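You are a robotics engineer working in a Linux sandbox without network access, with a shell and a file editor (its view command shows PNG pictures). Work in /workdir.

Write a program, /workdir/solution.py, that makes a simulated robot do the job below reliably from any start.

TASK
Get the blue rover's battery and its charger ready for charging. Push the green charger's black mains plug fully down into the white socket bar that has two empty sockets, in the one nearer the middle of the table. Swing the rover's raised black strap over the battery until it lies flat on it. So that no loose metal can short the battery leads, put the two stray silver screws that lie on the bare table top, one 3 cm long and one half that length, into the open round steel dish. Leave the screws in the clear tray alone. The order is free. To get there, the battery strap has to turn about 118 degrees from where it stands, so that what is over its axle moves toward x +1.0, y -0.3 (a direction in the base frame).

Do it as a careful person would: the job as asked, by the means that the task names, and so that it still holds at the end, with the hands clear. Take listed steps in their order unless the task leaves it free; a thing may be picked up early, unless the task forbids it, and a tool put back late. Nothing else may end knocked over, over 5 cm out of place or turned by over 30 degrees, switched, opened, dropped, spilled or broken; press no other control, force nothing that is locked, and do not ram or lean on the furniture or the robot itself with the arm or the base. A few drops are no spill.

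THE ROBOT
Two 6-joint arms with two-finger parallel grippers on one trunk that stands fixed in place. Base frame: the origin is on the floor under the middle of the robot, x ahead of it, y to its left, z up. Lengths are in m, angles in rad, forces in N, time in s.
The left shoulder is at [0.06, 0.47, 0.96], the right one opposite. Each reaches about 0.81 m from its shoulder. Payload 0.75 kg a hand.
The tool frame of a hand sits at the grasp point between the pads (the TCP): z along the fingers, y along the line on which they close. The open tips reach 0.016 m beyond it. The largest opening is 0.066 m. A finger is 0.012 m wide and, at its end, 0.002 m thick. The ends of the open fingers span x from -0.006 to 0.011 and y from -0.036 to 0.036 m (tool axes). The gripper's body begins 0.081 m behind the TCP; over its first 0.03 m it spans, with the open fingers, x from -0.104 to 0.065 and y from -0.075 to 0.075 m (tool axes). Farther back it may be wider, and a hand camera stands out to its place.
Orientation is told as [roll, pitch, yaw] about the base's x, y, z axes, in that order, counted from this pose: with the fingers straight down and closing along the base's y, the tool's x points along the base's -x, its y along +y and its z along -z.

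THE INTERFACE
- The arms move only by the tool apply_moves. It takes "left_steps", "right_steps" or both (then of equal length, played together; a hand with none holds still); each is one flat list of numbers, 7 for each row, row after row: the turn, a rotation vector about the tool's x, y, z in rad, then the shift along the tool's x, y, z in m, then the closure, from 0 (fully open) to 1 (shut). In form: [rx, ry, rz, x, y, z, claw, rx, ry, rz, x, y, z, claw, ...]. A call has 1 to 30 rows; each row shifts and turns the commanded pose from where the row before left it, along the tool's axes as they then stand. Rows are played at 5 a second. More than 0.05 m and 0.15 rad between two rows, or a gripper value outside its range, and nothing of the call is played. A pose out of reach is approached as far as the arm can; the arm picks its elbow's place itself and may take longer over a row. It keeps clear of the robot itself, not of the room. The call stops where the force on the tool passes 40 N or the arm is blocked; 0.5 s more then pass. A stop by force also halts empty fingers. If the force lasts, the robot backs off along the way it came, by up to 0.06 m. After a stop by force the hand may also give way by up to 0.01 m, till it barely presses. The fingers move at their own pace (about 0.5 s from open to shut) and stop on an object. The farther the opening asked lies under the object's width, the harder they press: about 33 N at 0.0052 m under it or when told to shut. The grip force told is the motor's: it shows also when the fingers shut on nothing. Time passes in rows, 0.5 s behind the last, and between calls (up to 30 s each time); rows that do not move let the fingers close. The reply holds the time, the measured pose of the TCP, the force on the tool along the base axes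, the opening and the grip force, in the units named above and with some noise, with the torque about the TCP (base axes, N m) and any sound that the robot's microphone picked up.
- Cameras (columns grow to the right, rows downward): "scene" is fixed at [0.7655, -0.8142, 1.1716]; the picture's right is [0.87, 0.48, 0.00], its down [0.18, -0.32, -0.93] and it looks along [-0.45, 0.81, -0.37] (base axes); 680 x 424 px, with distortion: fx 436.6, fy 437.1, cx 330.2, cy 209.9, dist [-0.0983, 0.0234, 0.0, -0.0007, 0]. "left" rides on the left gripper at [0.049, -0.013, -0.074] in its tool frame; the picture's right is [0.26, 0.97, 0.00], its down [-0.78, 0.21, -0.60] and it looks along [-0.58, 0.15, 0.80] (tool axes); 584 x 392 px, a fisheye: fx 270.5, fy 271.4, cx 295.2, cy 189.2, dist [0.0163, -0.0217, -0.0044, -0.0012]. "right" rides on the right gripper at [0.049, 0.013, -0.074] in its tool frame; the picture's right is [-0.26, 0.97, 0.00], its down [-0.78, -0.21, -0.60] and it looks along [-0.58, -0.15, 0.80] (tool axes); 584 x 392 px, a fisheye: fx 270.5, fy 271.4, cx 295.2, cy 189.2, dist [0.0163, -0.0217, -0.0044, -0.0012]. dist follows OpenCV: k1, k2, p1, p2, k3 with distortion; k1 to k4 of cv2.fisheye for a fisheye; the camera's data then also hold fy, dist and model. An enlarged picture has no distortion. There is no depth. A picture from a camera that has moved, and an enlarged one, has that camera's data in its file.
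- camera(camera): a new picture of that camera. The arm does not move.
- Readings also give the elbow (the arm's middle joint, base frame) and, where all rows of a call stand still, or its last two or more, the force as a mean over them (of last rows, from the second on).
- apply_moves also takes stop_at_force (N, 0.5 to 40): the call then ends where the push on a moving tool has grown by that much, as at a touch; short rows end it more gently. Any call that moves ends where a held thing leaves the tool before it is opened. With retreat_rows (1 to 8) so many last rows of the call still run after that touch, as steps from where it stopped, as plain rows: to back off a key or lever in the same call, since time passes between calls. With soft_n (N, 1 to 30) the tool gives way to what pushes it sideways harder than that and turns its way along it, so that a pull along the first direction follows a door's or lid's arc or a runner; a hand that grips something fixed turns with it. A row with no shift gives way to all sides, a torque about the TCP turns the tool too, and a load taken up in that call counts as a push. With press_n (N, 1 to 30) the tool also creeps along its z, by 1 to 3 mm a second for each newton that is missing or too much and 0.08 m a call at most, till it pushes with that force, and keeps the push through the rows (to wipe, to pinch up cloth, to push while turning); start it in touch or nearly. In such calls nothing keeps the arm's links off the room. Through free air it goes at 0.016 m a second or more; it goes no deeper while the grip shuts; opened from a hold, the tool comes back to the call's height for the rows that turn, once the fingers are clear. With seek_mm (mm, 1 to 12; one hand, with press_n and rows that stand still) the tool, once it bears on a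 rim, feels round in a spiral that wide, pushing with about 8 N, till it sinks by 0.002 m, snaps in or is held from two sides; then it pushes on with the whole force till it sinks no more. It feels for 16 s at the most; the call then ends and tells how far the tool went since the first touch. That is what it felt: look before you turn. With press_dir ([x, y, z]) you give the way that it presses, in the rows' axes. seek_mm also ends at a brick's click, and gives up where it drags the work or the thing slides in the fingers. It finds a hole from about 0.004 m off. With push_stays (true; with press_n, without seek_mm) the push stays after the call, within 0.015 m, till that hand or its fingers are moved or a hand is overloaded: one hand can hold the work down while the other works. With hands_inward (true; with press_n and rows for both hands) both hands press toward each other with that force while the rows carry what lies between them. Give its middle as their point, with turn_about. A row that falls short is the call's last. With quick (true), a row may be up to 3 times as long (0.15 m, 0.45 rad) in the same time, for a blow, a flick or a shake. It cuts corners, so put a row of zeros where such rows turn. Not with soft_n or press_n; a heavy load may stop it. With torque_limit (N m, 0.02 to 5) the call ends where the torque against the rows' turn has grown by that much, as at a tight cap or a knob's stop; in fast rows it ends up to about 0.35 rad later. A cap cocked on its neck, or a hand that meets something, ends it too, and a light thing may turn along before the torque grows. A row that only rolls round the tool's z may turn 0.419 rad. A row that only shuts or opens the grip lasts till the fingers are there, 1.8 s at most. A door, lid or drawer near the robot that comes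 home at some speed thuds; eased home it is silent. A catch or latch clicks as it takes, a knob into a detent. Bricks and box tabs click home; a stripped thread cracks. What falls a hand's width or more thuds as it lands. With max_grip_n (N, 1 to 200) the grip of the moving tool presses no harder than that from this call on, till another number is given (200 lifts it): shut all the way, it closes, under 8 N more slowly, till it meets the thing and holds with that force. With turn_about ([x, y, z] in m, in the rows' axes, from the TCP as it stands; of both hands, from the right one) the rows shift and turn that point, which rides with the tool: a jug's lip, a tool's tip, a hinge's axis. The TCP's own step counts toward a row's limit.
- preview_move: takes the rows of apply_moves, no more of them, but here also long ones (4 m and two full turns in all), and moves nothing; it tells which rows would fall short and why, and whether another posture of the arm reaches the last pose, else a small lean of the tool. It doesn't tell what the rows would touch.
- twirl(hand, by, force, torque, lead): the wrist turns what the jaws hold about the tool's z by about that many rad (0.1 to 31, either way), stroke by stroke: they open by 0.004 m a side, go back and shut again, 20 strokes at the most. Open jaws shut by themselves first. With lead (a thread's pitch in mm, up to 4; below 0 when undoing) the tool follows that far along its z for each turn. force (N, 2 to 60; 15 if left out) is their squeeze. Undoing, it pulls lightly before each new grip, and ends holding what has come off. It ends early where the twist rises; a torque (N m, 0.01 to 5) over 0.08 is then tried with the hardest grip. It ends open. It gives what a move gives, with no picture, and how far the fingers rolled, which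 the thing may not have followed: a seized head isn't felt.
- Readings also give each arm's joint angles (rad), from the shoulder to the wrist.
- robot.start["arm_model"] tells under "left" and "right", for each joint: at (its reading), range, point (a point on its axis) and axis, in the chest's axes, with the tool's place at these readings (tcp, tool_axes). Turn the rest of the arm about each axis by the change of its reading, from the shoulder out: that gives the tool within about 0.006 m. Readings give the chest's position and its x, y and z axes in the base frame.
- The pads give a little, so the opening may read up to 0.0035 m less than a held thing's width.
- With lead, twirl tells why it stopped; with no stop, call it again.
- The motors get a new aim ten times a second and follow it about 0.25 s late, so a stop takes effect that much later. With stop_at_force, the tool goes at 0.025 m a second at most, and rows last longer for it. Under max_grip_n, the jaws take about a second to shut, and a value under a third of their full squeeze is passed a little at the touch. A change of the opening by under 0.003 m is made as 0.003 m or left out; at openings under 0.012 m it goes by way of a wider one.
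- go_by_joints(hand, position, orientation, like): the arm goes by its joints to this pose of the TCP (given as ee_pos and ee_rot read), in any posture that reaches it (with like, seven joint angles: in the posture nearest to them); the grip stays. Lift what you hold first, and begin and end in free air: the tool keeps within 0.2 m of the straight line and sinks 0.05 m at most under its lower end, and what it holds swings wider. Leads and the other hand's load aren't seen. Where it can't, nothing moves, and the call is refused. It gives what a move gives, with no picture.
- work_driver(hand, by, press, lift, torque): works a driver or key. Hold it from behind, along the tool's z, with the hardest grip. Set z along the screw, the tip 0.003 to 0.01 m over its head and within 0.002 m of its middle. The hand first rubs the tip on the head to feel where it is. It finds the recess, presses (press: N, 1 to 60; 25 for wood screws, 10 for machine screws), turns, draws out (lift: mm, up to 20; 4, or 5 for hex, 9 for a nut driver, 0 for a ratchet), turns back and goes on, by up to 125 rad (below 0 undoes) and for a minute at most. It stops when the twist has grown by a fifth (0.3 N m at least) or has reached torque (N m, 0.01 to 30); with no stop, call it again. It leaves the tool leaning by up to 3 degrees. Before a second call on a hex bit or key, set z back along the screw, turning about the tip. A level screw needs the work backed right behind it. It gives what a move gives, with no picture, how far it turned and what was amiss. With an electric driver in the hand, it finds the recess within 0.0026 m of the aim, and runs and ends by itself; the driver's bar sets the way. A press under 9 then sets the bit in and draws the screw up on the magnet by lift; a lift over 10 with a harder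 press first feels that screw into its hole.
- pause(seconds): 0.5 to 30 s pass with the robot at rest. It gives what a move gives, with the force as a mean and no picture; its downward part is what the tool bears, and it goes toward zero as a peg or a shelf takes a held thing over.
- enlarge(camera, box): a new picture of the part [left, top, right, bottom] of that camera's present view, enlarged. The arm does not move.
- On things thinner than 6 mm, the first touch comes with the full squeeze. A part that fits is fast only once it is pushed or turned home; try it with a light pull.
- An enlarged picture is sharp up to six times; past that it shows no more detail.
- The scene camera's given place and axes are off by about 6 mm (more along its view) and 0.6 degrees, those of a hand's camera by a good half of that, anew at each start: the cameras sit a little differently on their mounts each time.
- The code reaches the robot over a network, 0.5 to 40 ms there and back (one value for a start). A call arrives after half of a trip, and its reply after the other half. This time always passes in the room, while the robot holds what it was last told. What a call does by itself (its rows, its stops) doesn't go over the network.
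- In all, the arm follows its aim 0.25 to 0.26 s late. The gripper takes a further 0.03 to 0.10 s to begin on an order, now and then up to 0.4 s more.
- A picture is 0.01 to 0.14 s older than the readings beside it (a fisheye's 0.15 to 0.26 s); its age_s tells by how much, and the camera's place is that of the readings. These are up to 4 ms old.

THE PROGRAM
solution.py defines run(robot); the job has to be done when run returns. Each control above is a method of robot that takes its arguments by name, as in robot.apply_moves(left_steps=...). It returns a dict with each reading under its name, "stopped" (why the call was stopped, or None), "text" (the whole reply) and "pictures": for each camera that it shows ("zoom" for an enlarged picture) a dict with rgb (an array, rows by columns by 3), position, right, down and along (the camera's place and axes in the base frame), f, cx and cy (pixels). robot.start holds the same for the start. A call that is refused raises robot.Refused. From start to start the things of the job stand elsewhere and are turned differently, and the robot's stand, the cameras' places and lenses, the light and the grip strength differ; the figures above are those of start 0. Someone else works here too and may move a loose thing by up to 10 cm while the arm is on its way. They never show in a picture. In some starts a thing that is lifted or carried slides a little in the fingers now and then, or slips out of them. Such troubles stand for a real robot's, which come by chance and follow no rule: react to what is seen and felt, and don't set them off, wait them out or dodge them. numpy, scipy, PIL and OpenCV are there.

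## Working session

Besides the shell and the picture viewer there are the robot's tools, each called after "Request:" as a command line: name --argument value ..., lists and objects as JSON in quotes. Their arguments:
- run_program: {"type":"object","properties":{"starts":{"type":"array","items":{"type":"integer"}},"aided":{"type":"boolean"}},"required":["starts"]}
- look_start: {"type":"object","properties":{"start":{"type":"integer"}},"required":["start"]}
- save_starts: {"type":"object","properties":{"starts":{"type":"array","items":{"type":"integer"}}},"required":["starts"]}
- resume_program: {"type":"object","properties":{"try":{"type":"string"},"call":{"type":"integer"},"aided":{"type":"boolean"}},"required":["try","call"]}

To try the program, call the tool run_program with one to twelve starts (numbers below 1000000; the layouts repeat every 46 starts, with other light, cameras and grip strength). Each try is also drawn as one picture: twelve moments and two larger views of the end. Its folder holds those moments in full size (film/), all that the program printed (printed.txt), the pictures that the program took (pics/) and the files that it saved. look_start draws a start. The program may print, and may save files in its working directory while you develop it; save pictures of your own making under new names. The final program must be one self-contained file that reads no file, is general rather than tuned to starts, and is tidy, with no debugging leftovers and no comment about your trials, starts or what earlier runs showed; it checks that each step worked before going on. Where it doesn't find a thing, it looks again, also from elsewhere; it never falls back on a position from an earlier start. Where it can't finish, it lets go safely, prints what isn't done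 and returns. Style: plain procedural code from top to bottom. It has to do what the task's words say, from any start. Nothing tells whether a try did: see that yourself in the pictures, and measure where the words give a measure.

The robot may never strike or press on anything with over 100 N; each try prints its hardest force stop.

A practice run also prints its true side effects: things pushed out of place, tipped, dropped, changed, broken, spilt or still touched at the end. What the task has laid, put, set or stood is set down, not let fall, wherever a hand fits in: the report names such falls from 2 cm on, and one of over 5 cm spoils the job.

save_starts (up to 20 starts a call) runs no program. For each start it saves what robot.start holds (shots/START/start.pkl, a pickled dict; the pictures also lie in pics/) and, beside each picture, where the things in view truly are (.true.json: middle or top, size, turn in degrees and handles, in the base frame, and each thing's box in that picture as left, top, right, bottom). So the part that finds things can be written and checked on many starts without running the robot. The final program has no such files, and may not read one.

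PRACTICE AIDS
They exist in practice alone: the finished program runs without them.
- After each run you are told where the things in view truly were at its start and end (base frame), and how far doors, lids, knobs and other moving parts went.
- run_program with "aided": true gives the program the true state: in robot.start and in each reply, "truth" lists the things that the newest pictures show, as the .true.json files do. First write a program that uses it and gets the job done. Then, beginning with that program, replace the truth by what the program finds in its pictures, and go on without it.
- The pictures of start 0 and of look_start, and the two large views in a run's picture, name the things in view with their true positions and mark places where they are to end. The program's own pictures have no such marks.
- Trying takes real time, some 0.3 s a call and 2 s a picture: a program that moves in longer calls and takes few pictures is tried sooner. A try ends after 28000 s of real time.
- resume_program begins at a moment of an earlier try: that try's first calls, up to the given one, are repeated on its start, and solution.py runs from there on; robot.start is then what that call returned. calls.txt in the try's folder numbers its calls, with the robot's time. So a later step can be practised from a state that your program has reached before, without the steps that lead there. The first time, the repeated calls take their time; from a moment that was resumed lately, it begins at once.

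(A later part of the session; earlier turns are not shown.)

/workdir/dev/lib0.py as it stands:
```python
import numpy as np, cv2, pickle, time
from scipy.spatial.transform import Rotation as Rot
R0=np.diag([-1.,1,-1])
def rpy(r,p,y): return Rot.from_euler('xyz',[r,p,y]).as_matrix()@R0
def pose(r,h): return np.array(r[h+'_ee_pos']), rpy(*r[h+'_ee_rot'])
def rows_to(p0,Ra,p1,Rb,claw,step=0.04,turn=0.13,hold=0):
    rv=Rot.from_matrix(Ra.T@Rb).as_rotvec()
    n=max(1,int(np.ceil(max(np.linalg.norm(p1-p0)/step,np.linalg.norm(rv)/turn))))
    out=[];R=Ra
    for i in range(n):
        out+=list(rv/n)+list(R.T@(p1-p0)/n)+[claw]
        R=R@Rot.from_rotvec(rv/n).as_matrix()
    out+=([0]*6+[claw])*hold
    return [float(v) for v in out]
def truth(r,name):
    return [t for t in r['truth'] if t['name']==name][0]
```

Request:
run_program --starts '[0]' --aided true

```text
start 0: the program ran to its end; ended at 16 s after 26 calls; force stops 0; side effects: none; picture: runs/003_start0/film.png
truly, at the start (base frame, m): battery charger plug middle [0.516, -0.228, 0.761], turned -20.0 degrees; socket middle [0.402, -0.31, 0.768], turned 90.0 degrees; battery strap middle [0.522, 0.259, 0.88], turned to 120.0 degrees (shut -3.0, open 170.0); long screw middle [0.581, -0.152, 0.742], turned -73.0 degrees; steel parts dish middle [0.619, -0.243, 0.752], turned 154.0 degrees; short screw middle [0.492, -0.411, 0.742], turned 83.0 degrees; balance wire middle [0.5, 0.121, 0.798]; balance wire middle [0.503, 0.119, 0.799]; balance wire middle [0.506, 0.118, 0.798]; balance wire middle [0.508, 0.118, 0.798]; balance board middle [0.39, 0.055, 0.744], turned 90.0 degrees; start button middle [0.457, -0.038, 0.788], slid to -0.0 (shut 0.0, open 0.002); balance board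 lead middle [0.394, 0.011, 0.746]; battery power lead middle [0.534, 0.092, 0.799]; battery return lead middle [0.545, 0.09, 0.796]; charger mode switch middle [0.457, -0.08, 0.789], slid to 0.0 (shut 0.0, open 0.01)
truly, at the end (base frame, m): battery charger plug middle [0.516, -0.228, 0.761], turned -20.0 degrees; socket middle [0.402, -0.31, 0.768], turned 90.0 degrees; battery strap middle [0.522, 0.259, 0.88], turned to 120.0 degrees (shut -3.0, open 170.0); long screw middle [0.581, -0.152, 0.742], turned -73.0 degrees; steel parts dish middle [0.619, -0.243, 0.752], turned 154.0 degrees; short screw middle [0.492, -0.411, 0.742], turned 83.0 degrees; rover battery middle [0.566, 0.268, 0.839], turned 75.0 degrees; motor nut middle [0.5, 0.259, 0.827], turned 75.0 degrees; motor nut middle [0.491, 0.228, 0.827], turned 75.0 degrees; motor nut middle [0.475, 0.265, 0.827], turned 75.0 degrees; motor nut middle [0.466, 0.236, 0.827], turned 75.0 degrees; slotted wall panel middle [0.457, 0.334, 0.849], turned 75.0 degrees; battery charger cord middle [0.499, -0.24, 0.754]; rover chassis middle [0.609, 0.397, 0.805], turned 75.0 degrees; motor nut middle [0.624, 0.223, 0.827], turned 75.0 degrees; motor nut middle [0.616, 0.193, 0.827], turned 75.0 degrees
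truly, parts that move: battery strap turns from -3 (shut) to 170 (open) degrees: 120 at the start, 120 to 120 on the way, 120 at the end; start button slides from 0 (shut) to 2 (open) mm: -0 at the start, -0 to -0 on the way, -0 at the end; charger mode switch slides from 0 (shut) to 10 (open) mm: 0 at the start, 0 to 0 on the way, 0 at the end; charge current dial turns from 0 (shut) to 180 (open) degrees: 0 at the start, 0 to 0 on the way, 0 at the end; main switch slides from 0 (shut) to 10 (open) mm: 0 at the start, 0 to 0 on the way, 0 at the end; drive wheel turns from 0 (shut) to 360 (open) degrees: 0 at the start, 0 to 0 on the way, 0 at the end
<class 'list'> [{'name': 'battery charger plug', 'centre': [0.516, -0.228, 0.761], 'size': [0.036, 0.04, 0.043], 'yaw': -20.0, 'tilt': 2, 'foot_top_z': [0.739, 0.784]}, {'name': 'socket', 'centre': [0.402, -0.31, 0.768], 'size': [0.084, 0.084, 0.022], 'yaw': 90.0, 'tilt': 0, 'foot_top_z': [0.757, 0.779]}, {'name':
aim [0.5, -0.23, 0.95] got [0.4967, -0.2329, 0.9507] [0.005, 0.009, 0.002] [-13.8, -6.4, -0.6] 2.5 None []
t: 2.5
left_ee_pos: [0.3417, 0.0916, 1.0287]
left_ee_rot: [0.01, 0.011, 0.0]
left_wrist_force: [3.5, -6.2, 4.6]
left_mean force: [4.46, -6.55, 4.95]
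left_moment: [0.33, 0.17, 0.03]
left_grip_width: 0.066
left_gripper_force: 0.1
left_joint angles: [0.93, 0.414, 0.0, 1.098, 0.003, 1.644, 0.93]
left_elbow: [0.165, 0.3299, 1.2108]
right_ee_pos: [0.4967, -0.2329, 0.9507]
right_ee_rot: [0.005, 0.009, 0.002]
right_wrist_force: [-13.8, -6.4, -0.6]
right_mean force: [-14.54, -7.74, -2.0]
right_moment: [-0.3, 0.34, -0.03]
right_grip_width: 0.066
right_gripper_force: 0.0
right_joint angles: [0.494, 0.52, 0.0, 1.185, 0.009, 1.442, 0.49]
right_elbow: [0.2371, -0.3751, 1.1911]
right joints allow a turn about the tool's z of: [2.443, -3.491]
chest position: [0.0001, -0.0001, 0.96]
chest axes: [[1.0, 0.0, 0.0], [0.0, 1.0, 0.0], [0.0, 0.0, 1.0]]
aim [0.5, -0.23, 0.85] got [0.5067, -0.2258, 0.8565] [0.005, -0.009, 0.0] [3.1, 1.4, 6.0] 4.0 None []
[0.5065, -0.2258, 0.8561] [0.005, -0.007, 0.0]
[0.5064, -0.2258, 0.8557] [0.005, -0.007, 0.002]
[0.5062, -0.2258, 0.8554] [0.005, -0.007, 0.002]
aim [0.4, -0.31, 0.85] got [0.3959, -0.3095, 0.8373] [-0.016, 0.023, -0.009] [14.1, 7.6, -4.7] 8.5 None []
aim [0.4, -0.31, 0.85] got [0.4001, -0.311, 0.8482] [0.002, -0.002, 0.003] [7.1, 4.5, -6.6] 9.7 None []
aim [0.5, 0.26, 1.03] got [0.4964, 0.2591, 1.0329] [-0.011, -0.004, 0.0] [-20.7, 8.3, -9.2] 11.8 None []
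aim [0.5, 0.26, 0.96] got [0.5034, 0.2583, 0.9644] [-0.005, -0.005, -0.001] [0.9, -0.6, 4.9] 13.1 None []
aim [0.53, 0.26, 0.96] got [0.5283, 0.2623, 0.9555] [-0.007, 0.007, -1.297] [-20.2, 9.3, -5.0] 16.1 None []
```

```bash
cd /workdir; ls -R runs/003_start0 | head -120; cat runs/003_start0/calls.txt | cut -c1-200; cat runs/003_start0/pics/001*.json | cut -c1-600
```

```text
runs/003_start0:
calls.txt
film
film.png
pics
printed.txt
solution.py

runs/003_start0/film:
00_0s.png
01_0s.png
02_6s.png
03_6s.png
04_6s.png
05_6s.png
06_12s.png
07_12s.png
08_12s.png
09_12s.png
10_16s.png
11_16s.png

runs/003_start0/pics:
000_left.json
000_left.png
000_right.json
000_right.png
000_scene.json
000_scene.png
001_zoom.json
001_zoom.png
002_zoom.json
002_zoom.png
003_zoom.json
003_zoom.png
004_zoom.json
004_zoom.png
005_zoom.json
005_zoom.png
007_right.json
007_right.png
009_right.json
009_right.png
010_zoom.json
010_zoom.png
016_right.json
016_right.png
017_zoom.json
017_zoom.png
019_right.json
019_right.png
022_left.json
022_left.png
024_left.json
024_left.png
025_zoom.json
025_zoom.png
027_left.json
027_left.png
028_zoom.json
028_zoom.png
1 0.0 s enlarge
2 0.1 s enlarge
3 0.1 s enlarge
4 0.1 s enlarge
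5 0.1 s enlarge
6 2.5 s apply_moves
7 2.5 s camera
8 4.0 s apply_moves
9 4.0 s camera
10 4.0 s enlarge
11 4.9 s apply_moves
12 5.9 s apply_moves
13 6.8 s apply_moves
14 8.5 s apply_moves
15 8.5 s camera
16 8.5 s enlarge
17 9.7 s apply_moves
18 9.7 s camera
19 11.8 s apply_moves
20 11.8 s camera
21 13.1 s apply_moves
22 13.1 s camera
23 13.1 s enlarge
24 16.1 s apply_moves
25 16.1 s camera
26 16.1 s enlarge
{"position": [0.7655, -0.8142, 1.1716], "right": [0.8746, 0.4848, 0.0], "down": [0.1784, -0.3218, -0.9299], "along": [-0.4508, 0.8133, -0.3679], "f": 1186.9, "cx": 550.7, "cy": -109.1, "age_s": 0.058}
```

View /workdir/runs/003_start0/film.png

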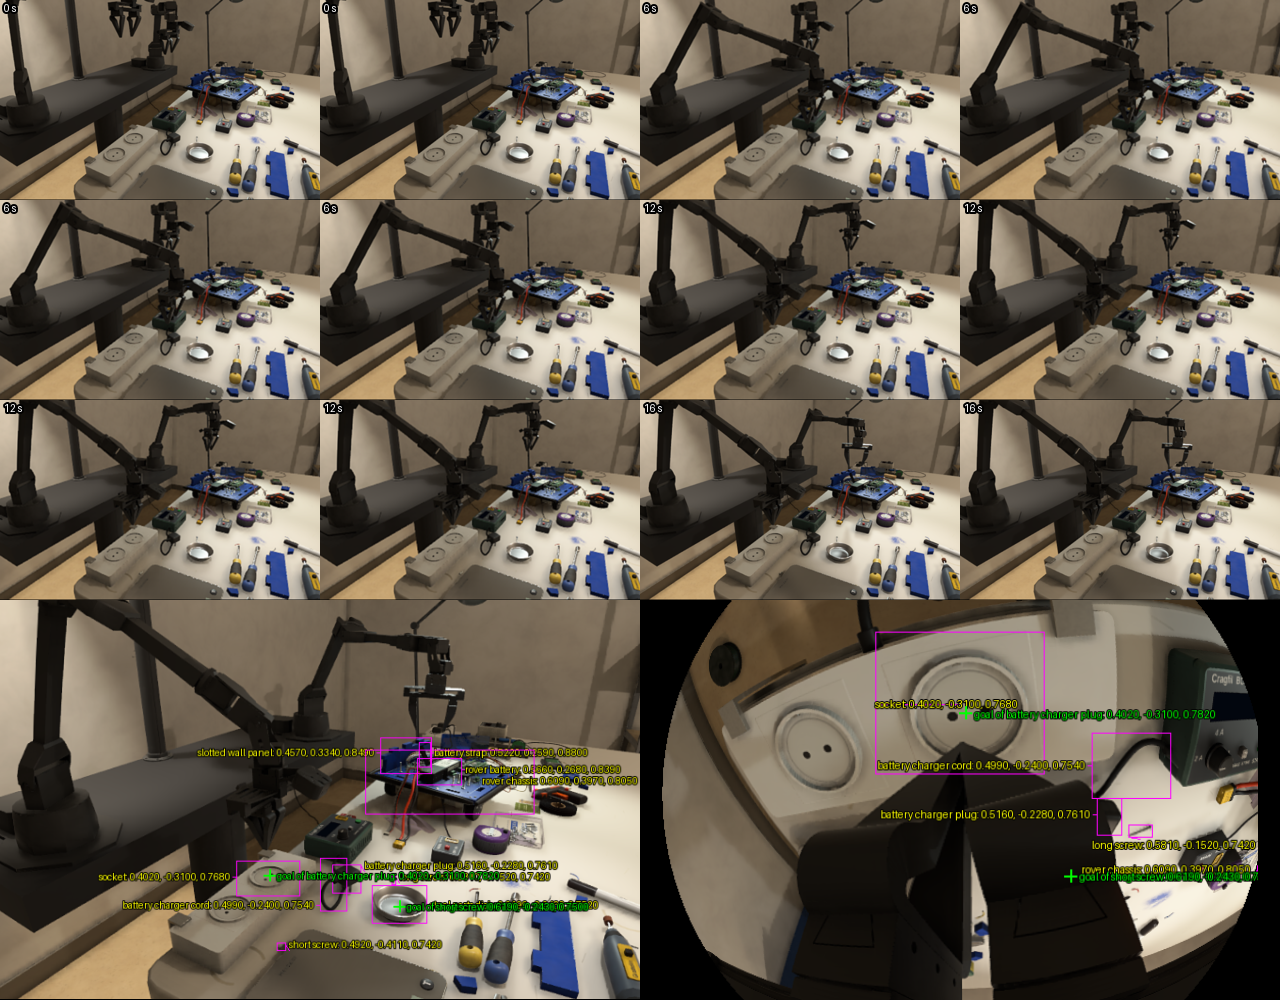

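```bash
cd /workdir; cat > dev/mont.py <<'E'
import sys
from PIL import Image, ImageDraw
def mont(out,files,cols=2,scale=1.0):
    ims=[Image.open(f).convert('RGB') for f in files]
    if scale!=1: ims=[i.resize((int(i.width*scale),int(i.height*scale)),Image.LANCZOS) for i in ims]
    w=max(i.width for i in ims);h=max(i.height for i in ims)
    rows=(len(ims)+cols-1)//cols
    m=Image.new('RGB',(w*cols,h*rows))
    d=ImageDraw.Draw(m)
    for k,i in enumerate(ims):
        m.paste(i,(w*(k%cols),h*(k//cols)))
        d.text((w*(k%cols)+2,h*(k//cols)+2),'/'.join(files[k].split('/')[-3::2]),fill=(0,255,0))
    m.save(out)
if __name__=='__main__':
    mont(sys.argv[1],sys.argv[4:],int(sys.argv[2]),float(sys.argv[3]))
E
P=runs/003_start0/pics; python3 dev/mont.py dev/a.png 2 1 $P/00[1-5]_zoom.png; python3 dev/mont.py dev/b.png 2 1 $P/007_right.png $P/009_right.png $P/010_zoom.png $P/016_right.png $P/017_zoom.png $P/019_right.png;  python3 dev/mont.py dev/c.png 2 1 $P/02*png; cat $P/010_zoom.json $P/009_right.json; python3 -c "
from PIL import Image; import glob
for f in sorted(glob.glob('$P/*zoom.png')): print(f, Image.open(f).size)"
```

```text
{"position": [0.4579, -0.2146, 0.9289], "right": [0.2544, 0.967, 0.0084], "down": [0.7719, -0.2083, 0.6005], "along": [0.5826, -0.1464, -0.7995], "f": 726.7, "cx": 276.5, "cy": 335.2, "age_s": 0.194}{"position": [0.4579, -0.2146, 0.9289], "right": [0.2544, 0.967, 0.0084], "down": [0.7719, -0.2083, 0.6006], "along": [0.5826, -0.1464, -0.7995], "f": 270.5, "cx": 295.2, "cy": 189.2, "fy": 271.4, "dist": [0.0163, -0.0217, -0.0044, -0.0012], "model": "fisheye", "age_s": 0.184}runs/003_start0/pics/001_zoom.png (680, 423)
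runs/003_start0/pics/002_zoom.png (680, 423)
runs/003_start0/pics/003_zoom.png (680, 423)
runs/003_start0/pics/004_zoom.png (680, 423)
runs/003_start0/pics/005_zoom.png (680, 423)
runs/003_start0/pics/010_zoom.png (584, 584)
runs/003_start0/pics/017_zoom.png (584, 584)
runs/003_start0/pics/025_zoom.png (584, 584)
runs/003_start0/pics/028_zoom.png (584, 584)
```

View /workdir/dev/a.png

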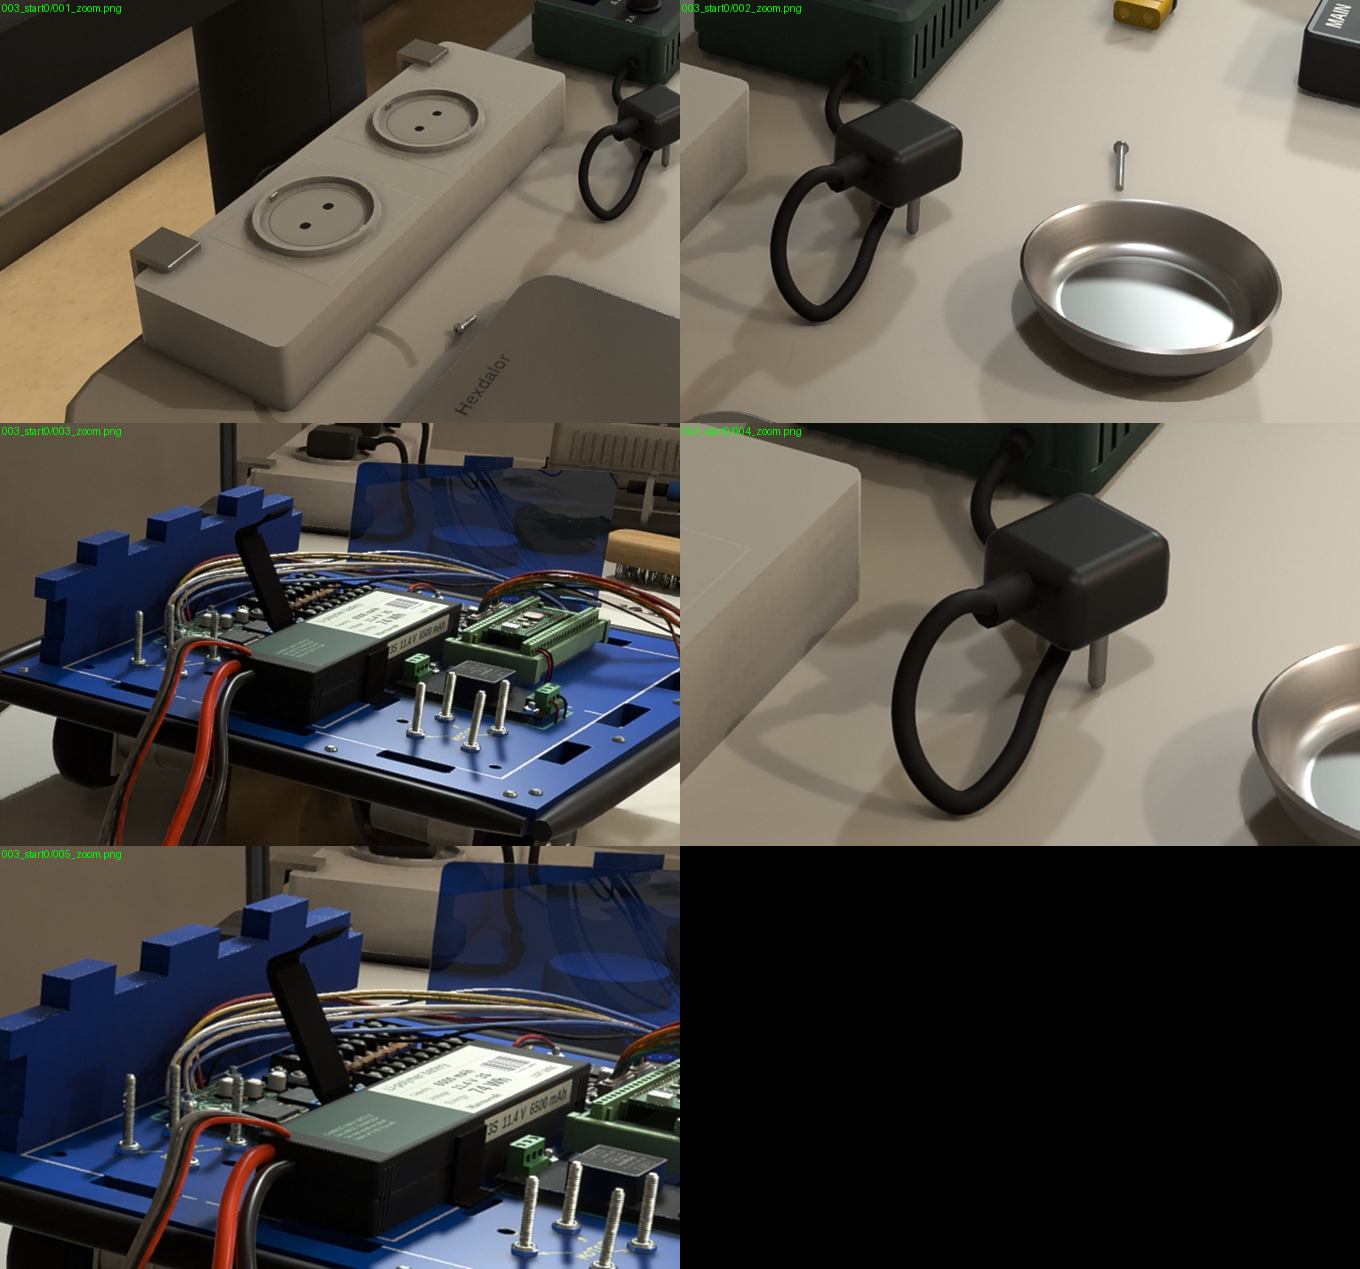

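View /workdir/dev/b.png

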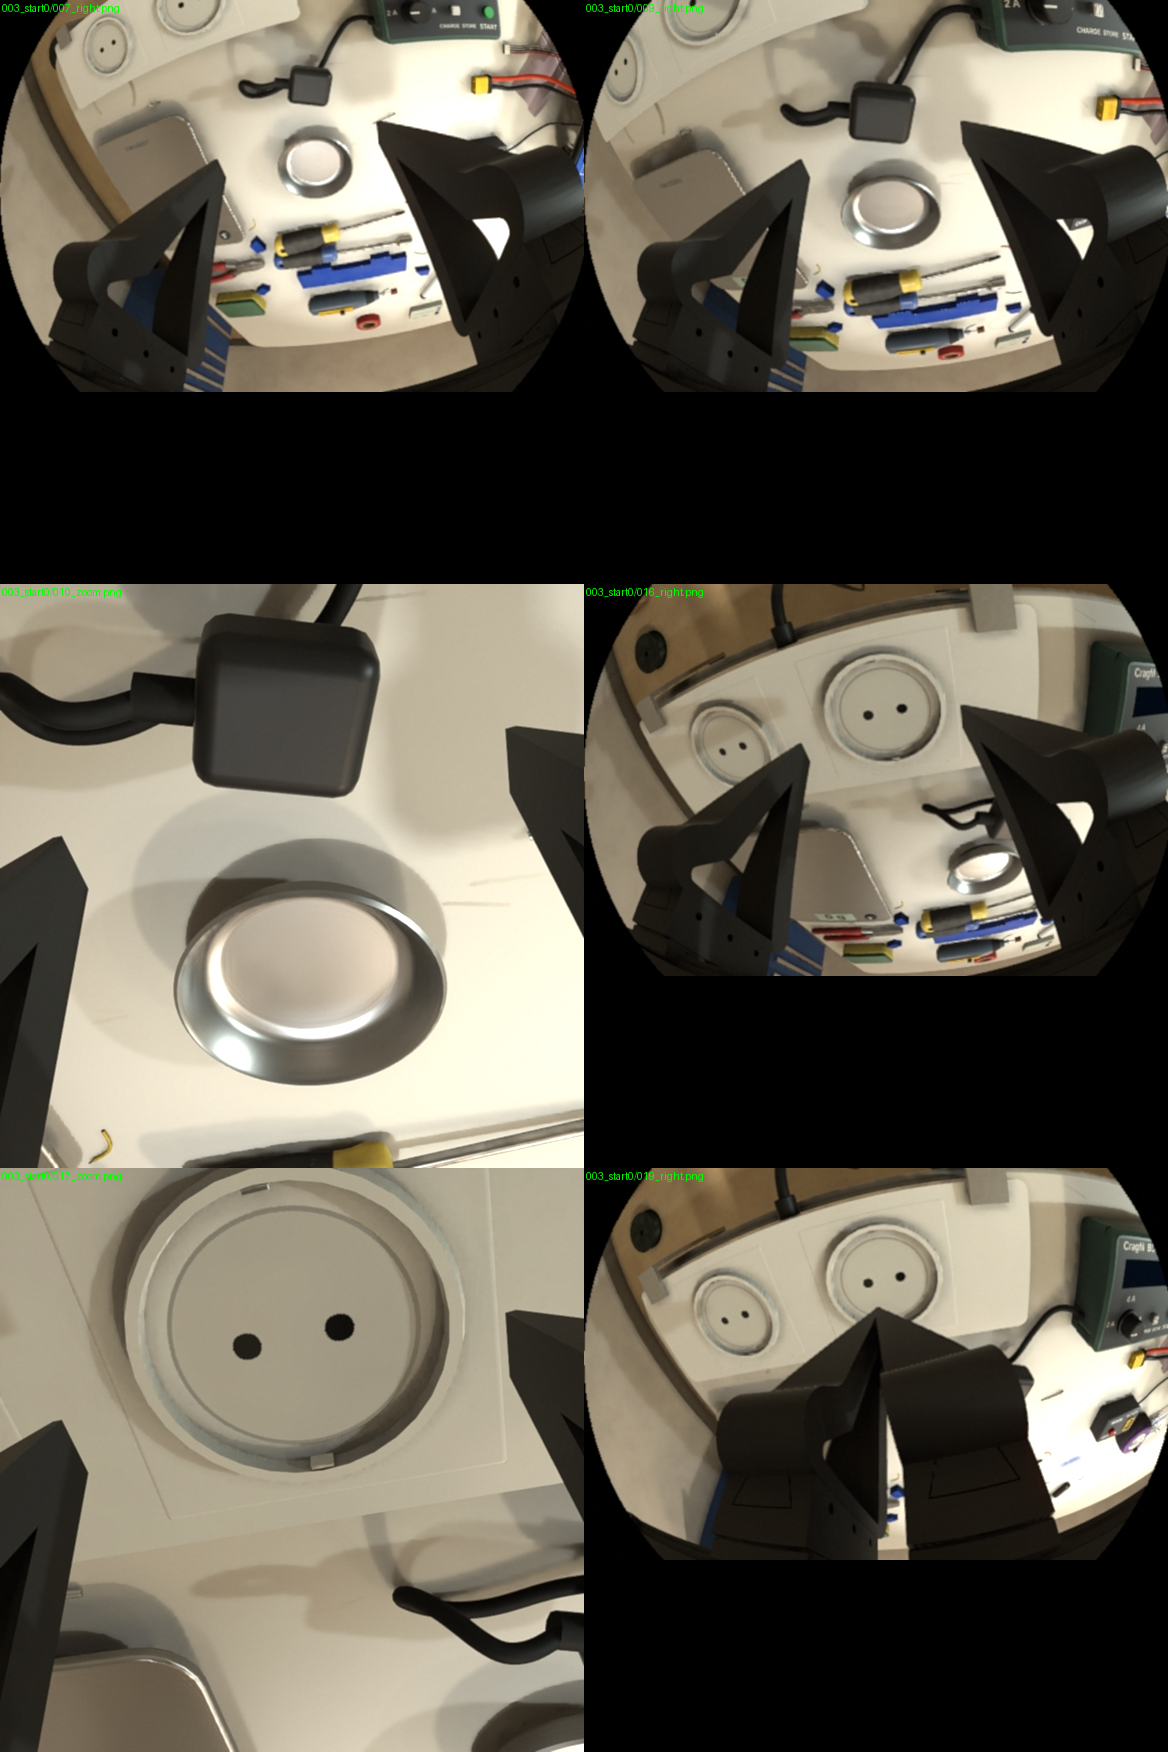

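View /workdir/dev/c.png

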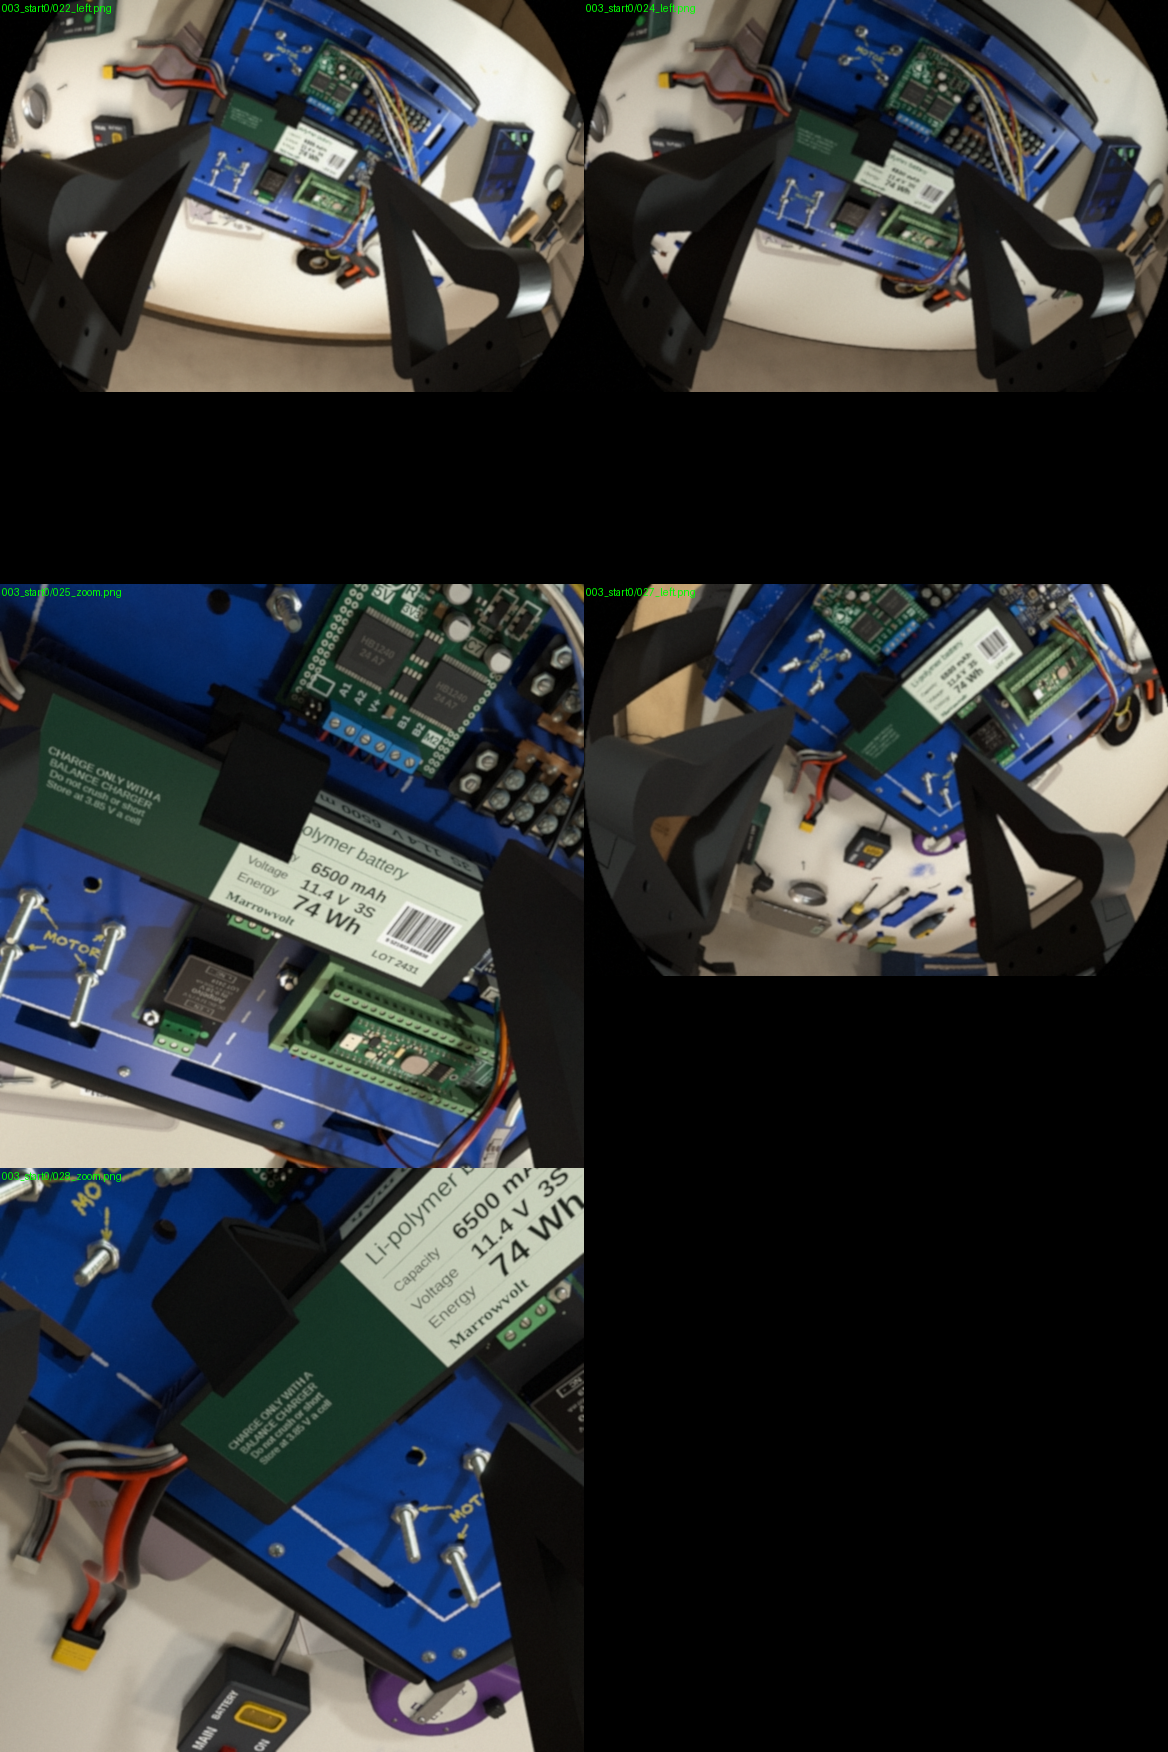

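```bash
cd /workdir; cat dev/lib0.py > solution.py; cat >> solution.py <<'E'
def run(robot):
    r=robot.start
    log=[]
    def go(h,p,R,claw=0,**k):
        nonlocal r
        p0,Ra=pose(r,h)
        r=robot.apply_moves(**{h+'_steps':rows_to(p0,Ra,np.array(p),R,claw,hold=2)},**k)
    def snap(h):
        c=robot.camera(camera=h)
        log.append(dict(hand=h,read={k:v for k,v in c.items() if k not in('pictures',)},pic=c['pictures'][h],last={k:v for k,v in r.items() if k!='pictures'}))
    sock=np.array(truth(r,'socket')['centre']); o=sock-[0.402,-0.31,0.768]
    go('left',[0.3,0.3,1.1],rpy(0,0,0))
    rng=np.random.default_rng(1)
    P=[([0.5,-0.2,1.05],(0,0,0)),([0.5,-0.2,1.05],(0,0.5,0)),([0.5,-0.2,0.95],(0,0.5,0)),([0.5,-0.2,0.95],(0,0,0)),([0.5,-0.2,0.87],(0,0,0)),
       ([0.5,-0.2,0.95],(0,0,0)),([0.4,-0.3,0.95],(0,0,0)),([0.4,-0.3,0.85],(0,0,0)),([0.4,-0.3,0.85],(0,0,0.7)),([0.4,-0.3,0.85],(0,0,1.4)),([0.4,-0.3,0.85],(0,0,0.7)),
       ([0.5,-0.3,0.85],(0,0,0.7)),([0.6,-0.3,0.85],(0,0,1.4)),([0.6,-0.3,0.85],(0,0,2.2)),([0.6,-0.2,0.85],(0,0,2.9)),([0.65,-0.1,0.85],(0,0,2.2)),([0.6,-0.1,0.9],(0,0,1.0)),
       ([0.6,-0.1,0.9],(0,0,0)),([0.6,-0.1,0.9],(0,0,-1.0)),([0.55,-0.1,0.85],(0,0,-1.6)),([0.55,-0.2,0.85],(0,0,-1.6)),([0.55,-0.2,0.85],(0,0,-0.8)),([0.55,-0.2,0.85],(0.3,0,0)),([0.55,-0.2,0.85],(-0.3,0,0)),
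       ([0.55,-0.2,0.85],(0,0.4,0)),([0.45,-0.2,0.87],(0,-0.3,0)),([0.4,-0.1,0.9],(0,0,0)),([0.35,-0.2,0.95],(0,0,0)),([0.5,-0.2,0.95],(0,0,0))]
    for p,e in P:
        go('right',np.array(p)+o,rpy(*e)); snap('right')
        print(p,e,r['right_ee_pos'],r['right_ee_rot'],r['right_wrist_force'],r['stopped'])
    go('right',np.array([0.45,-0.3,0.85])+o,rpy(0,0,0))
    for ax in range(3):
        for sg in (1,-1,1):
            for i in range(6):
                row=[0.]*7; row[3+ax]=sg*0.002
                r=robot.apply_moves(right_steps=row)
                print(ax,sg,r['right_ee_pos'],r['right_ee_rot'],r['right_wrist_force'],r['t'])
            snap('right')
    pickle.dump((robot.start,log),open('log.pkl','wb'))
E
```

```text
(no output)
```

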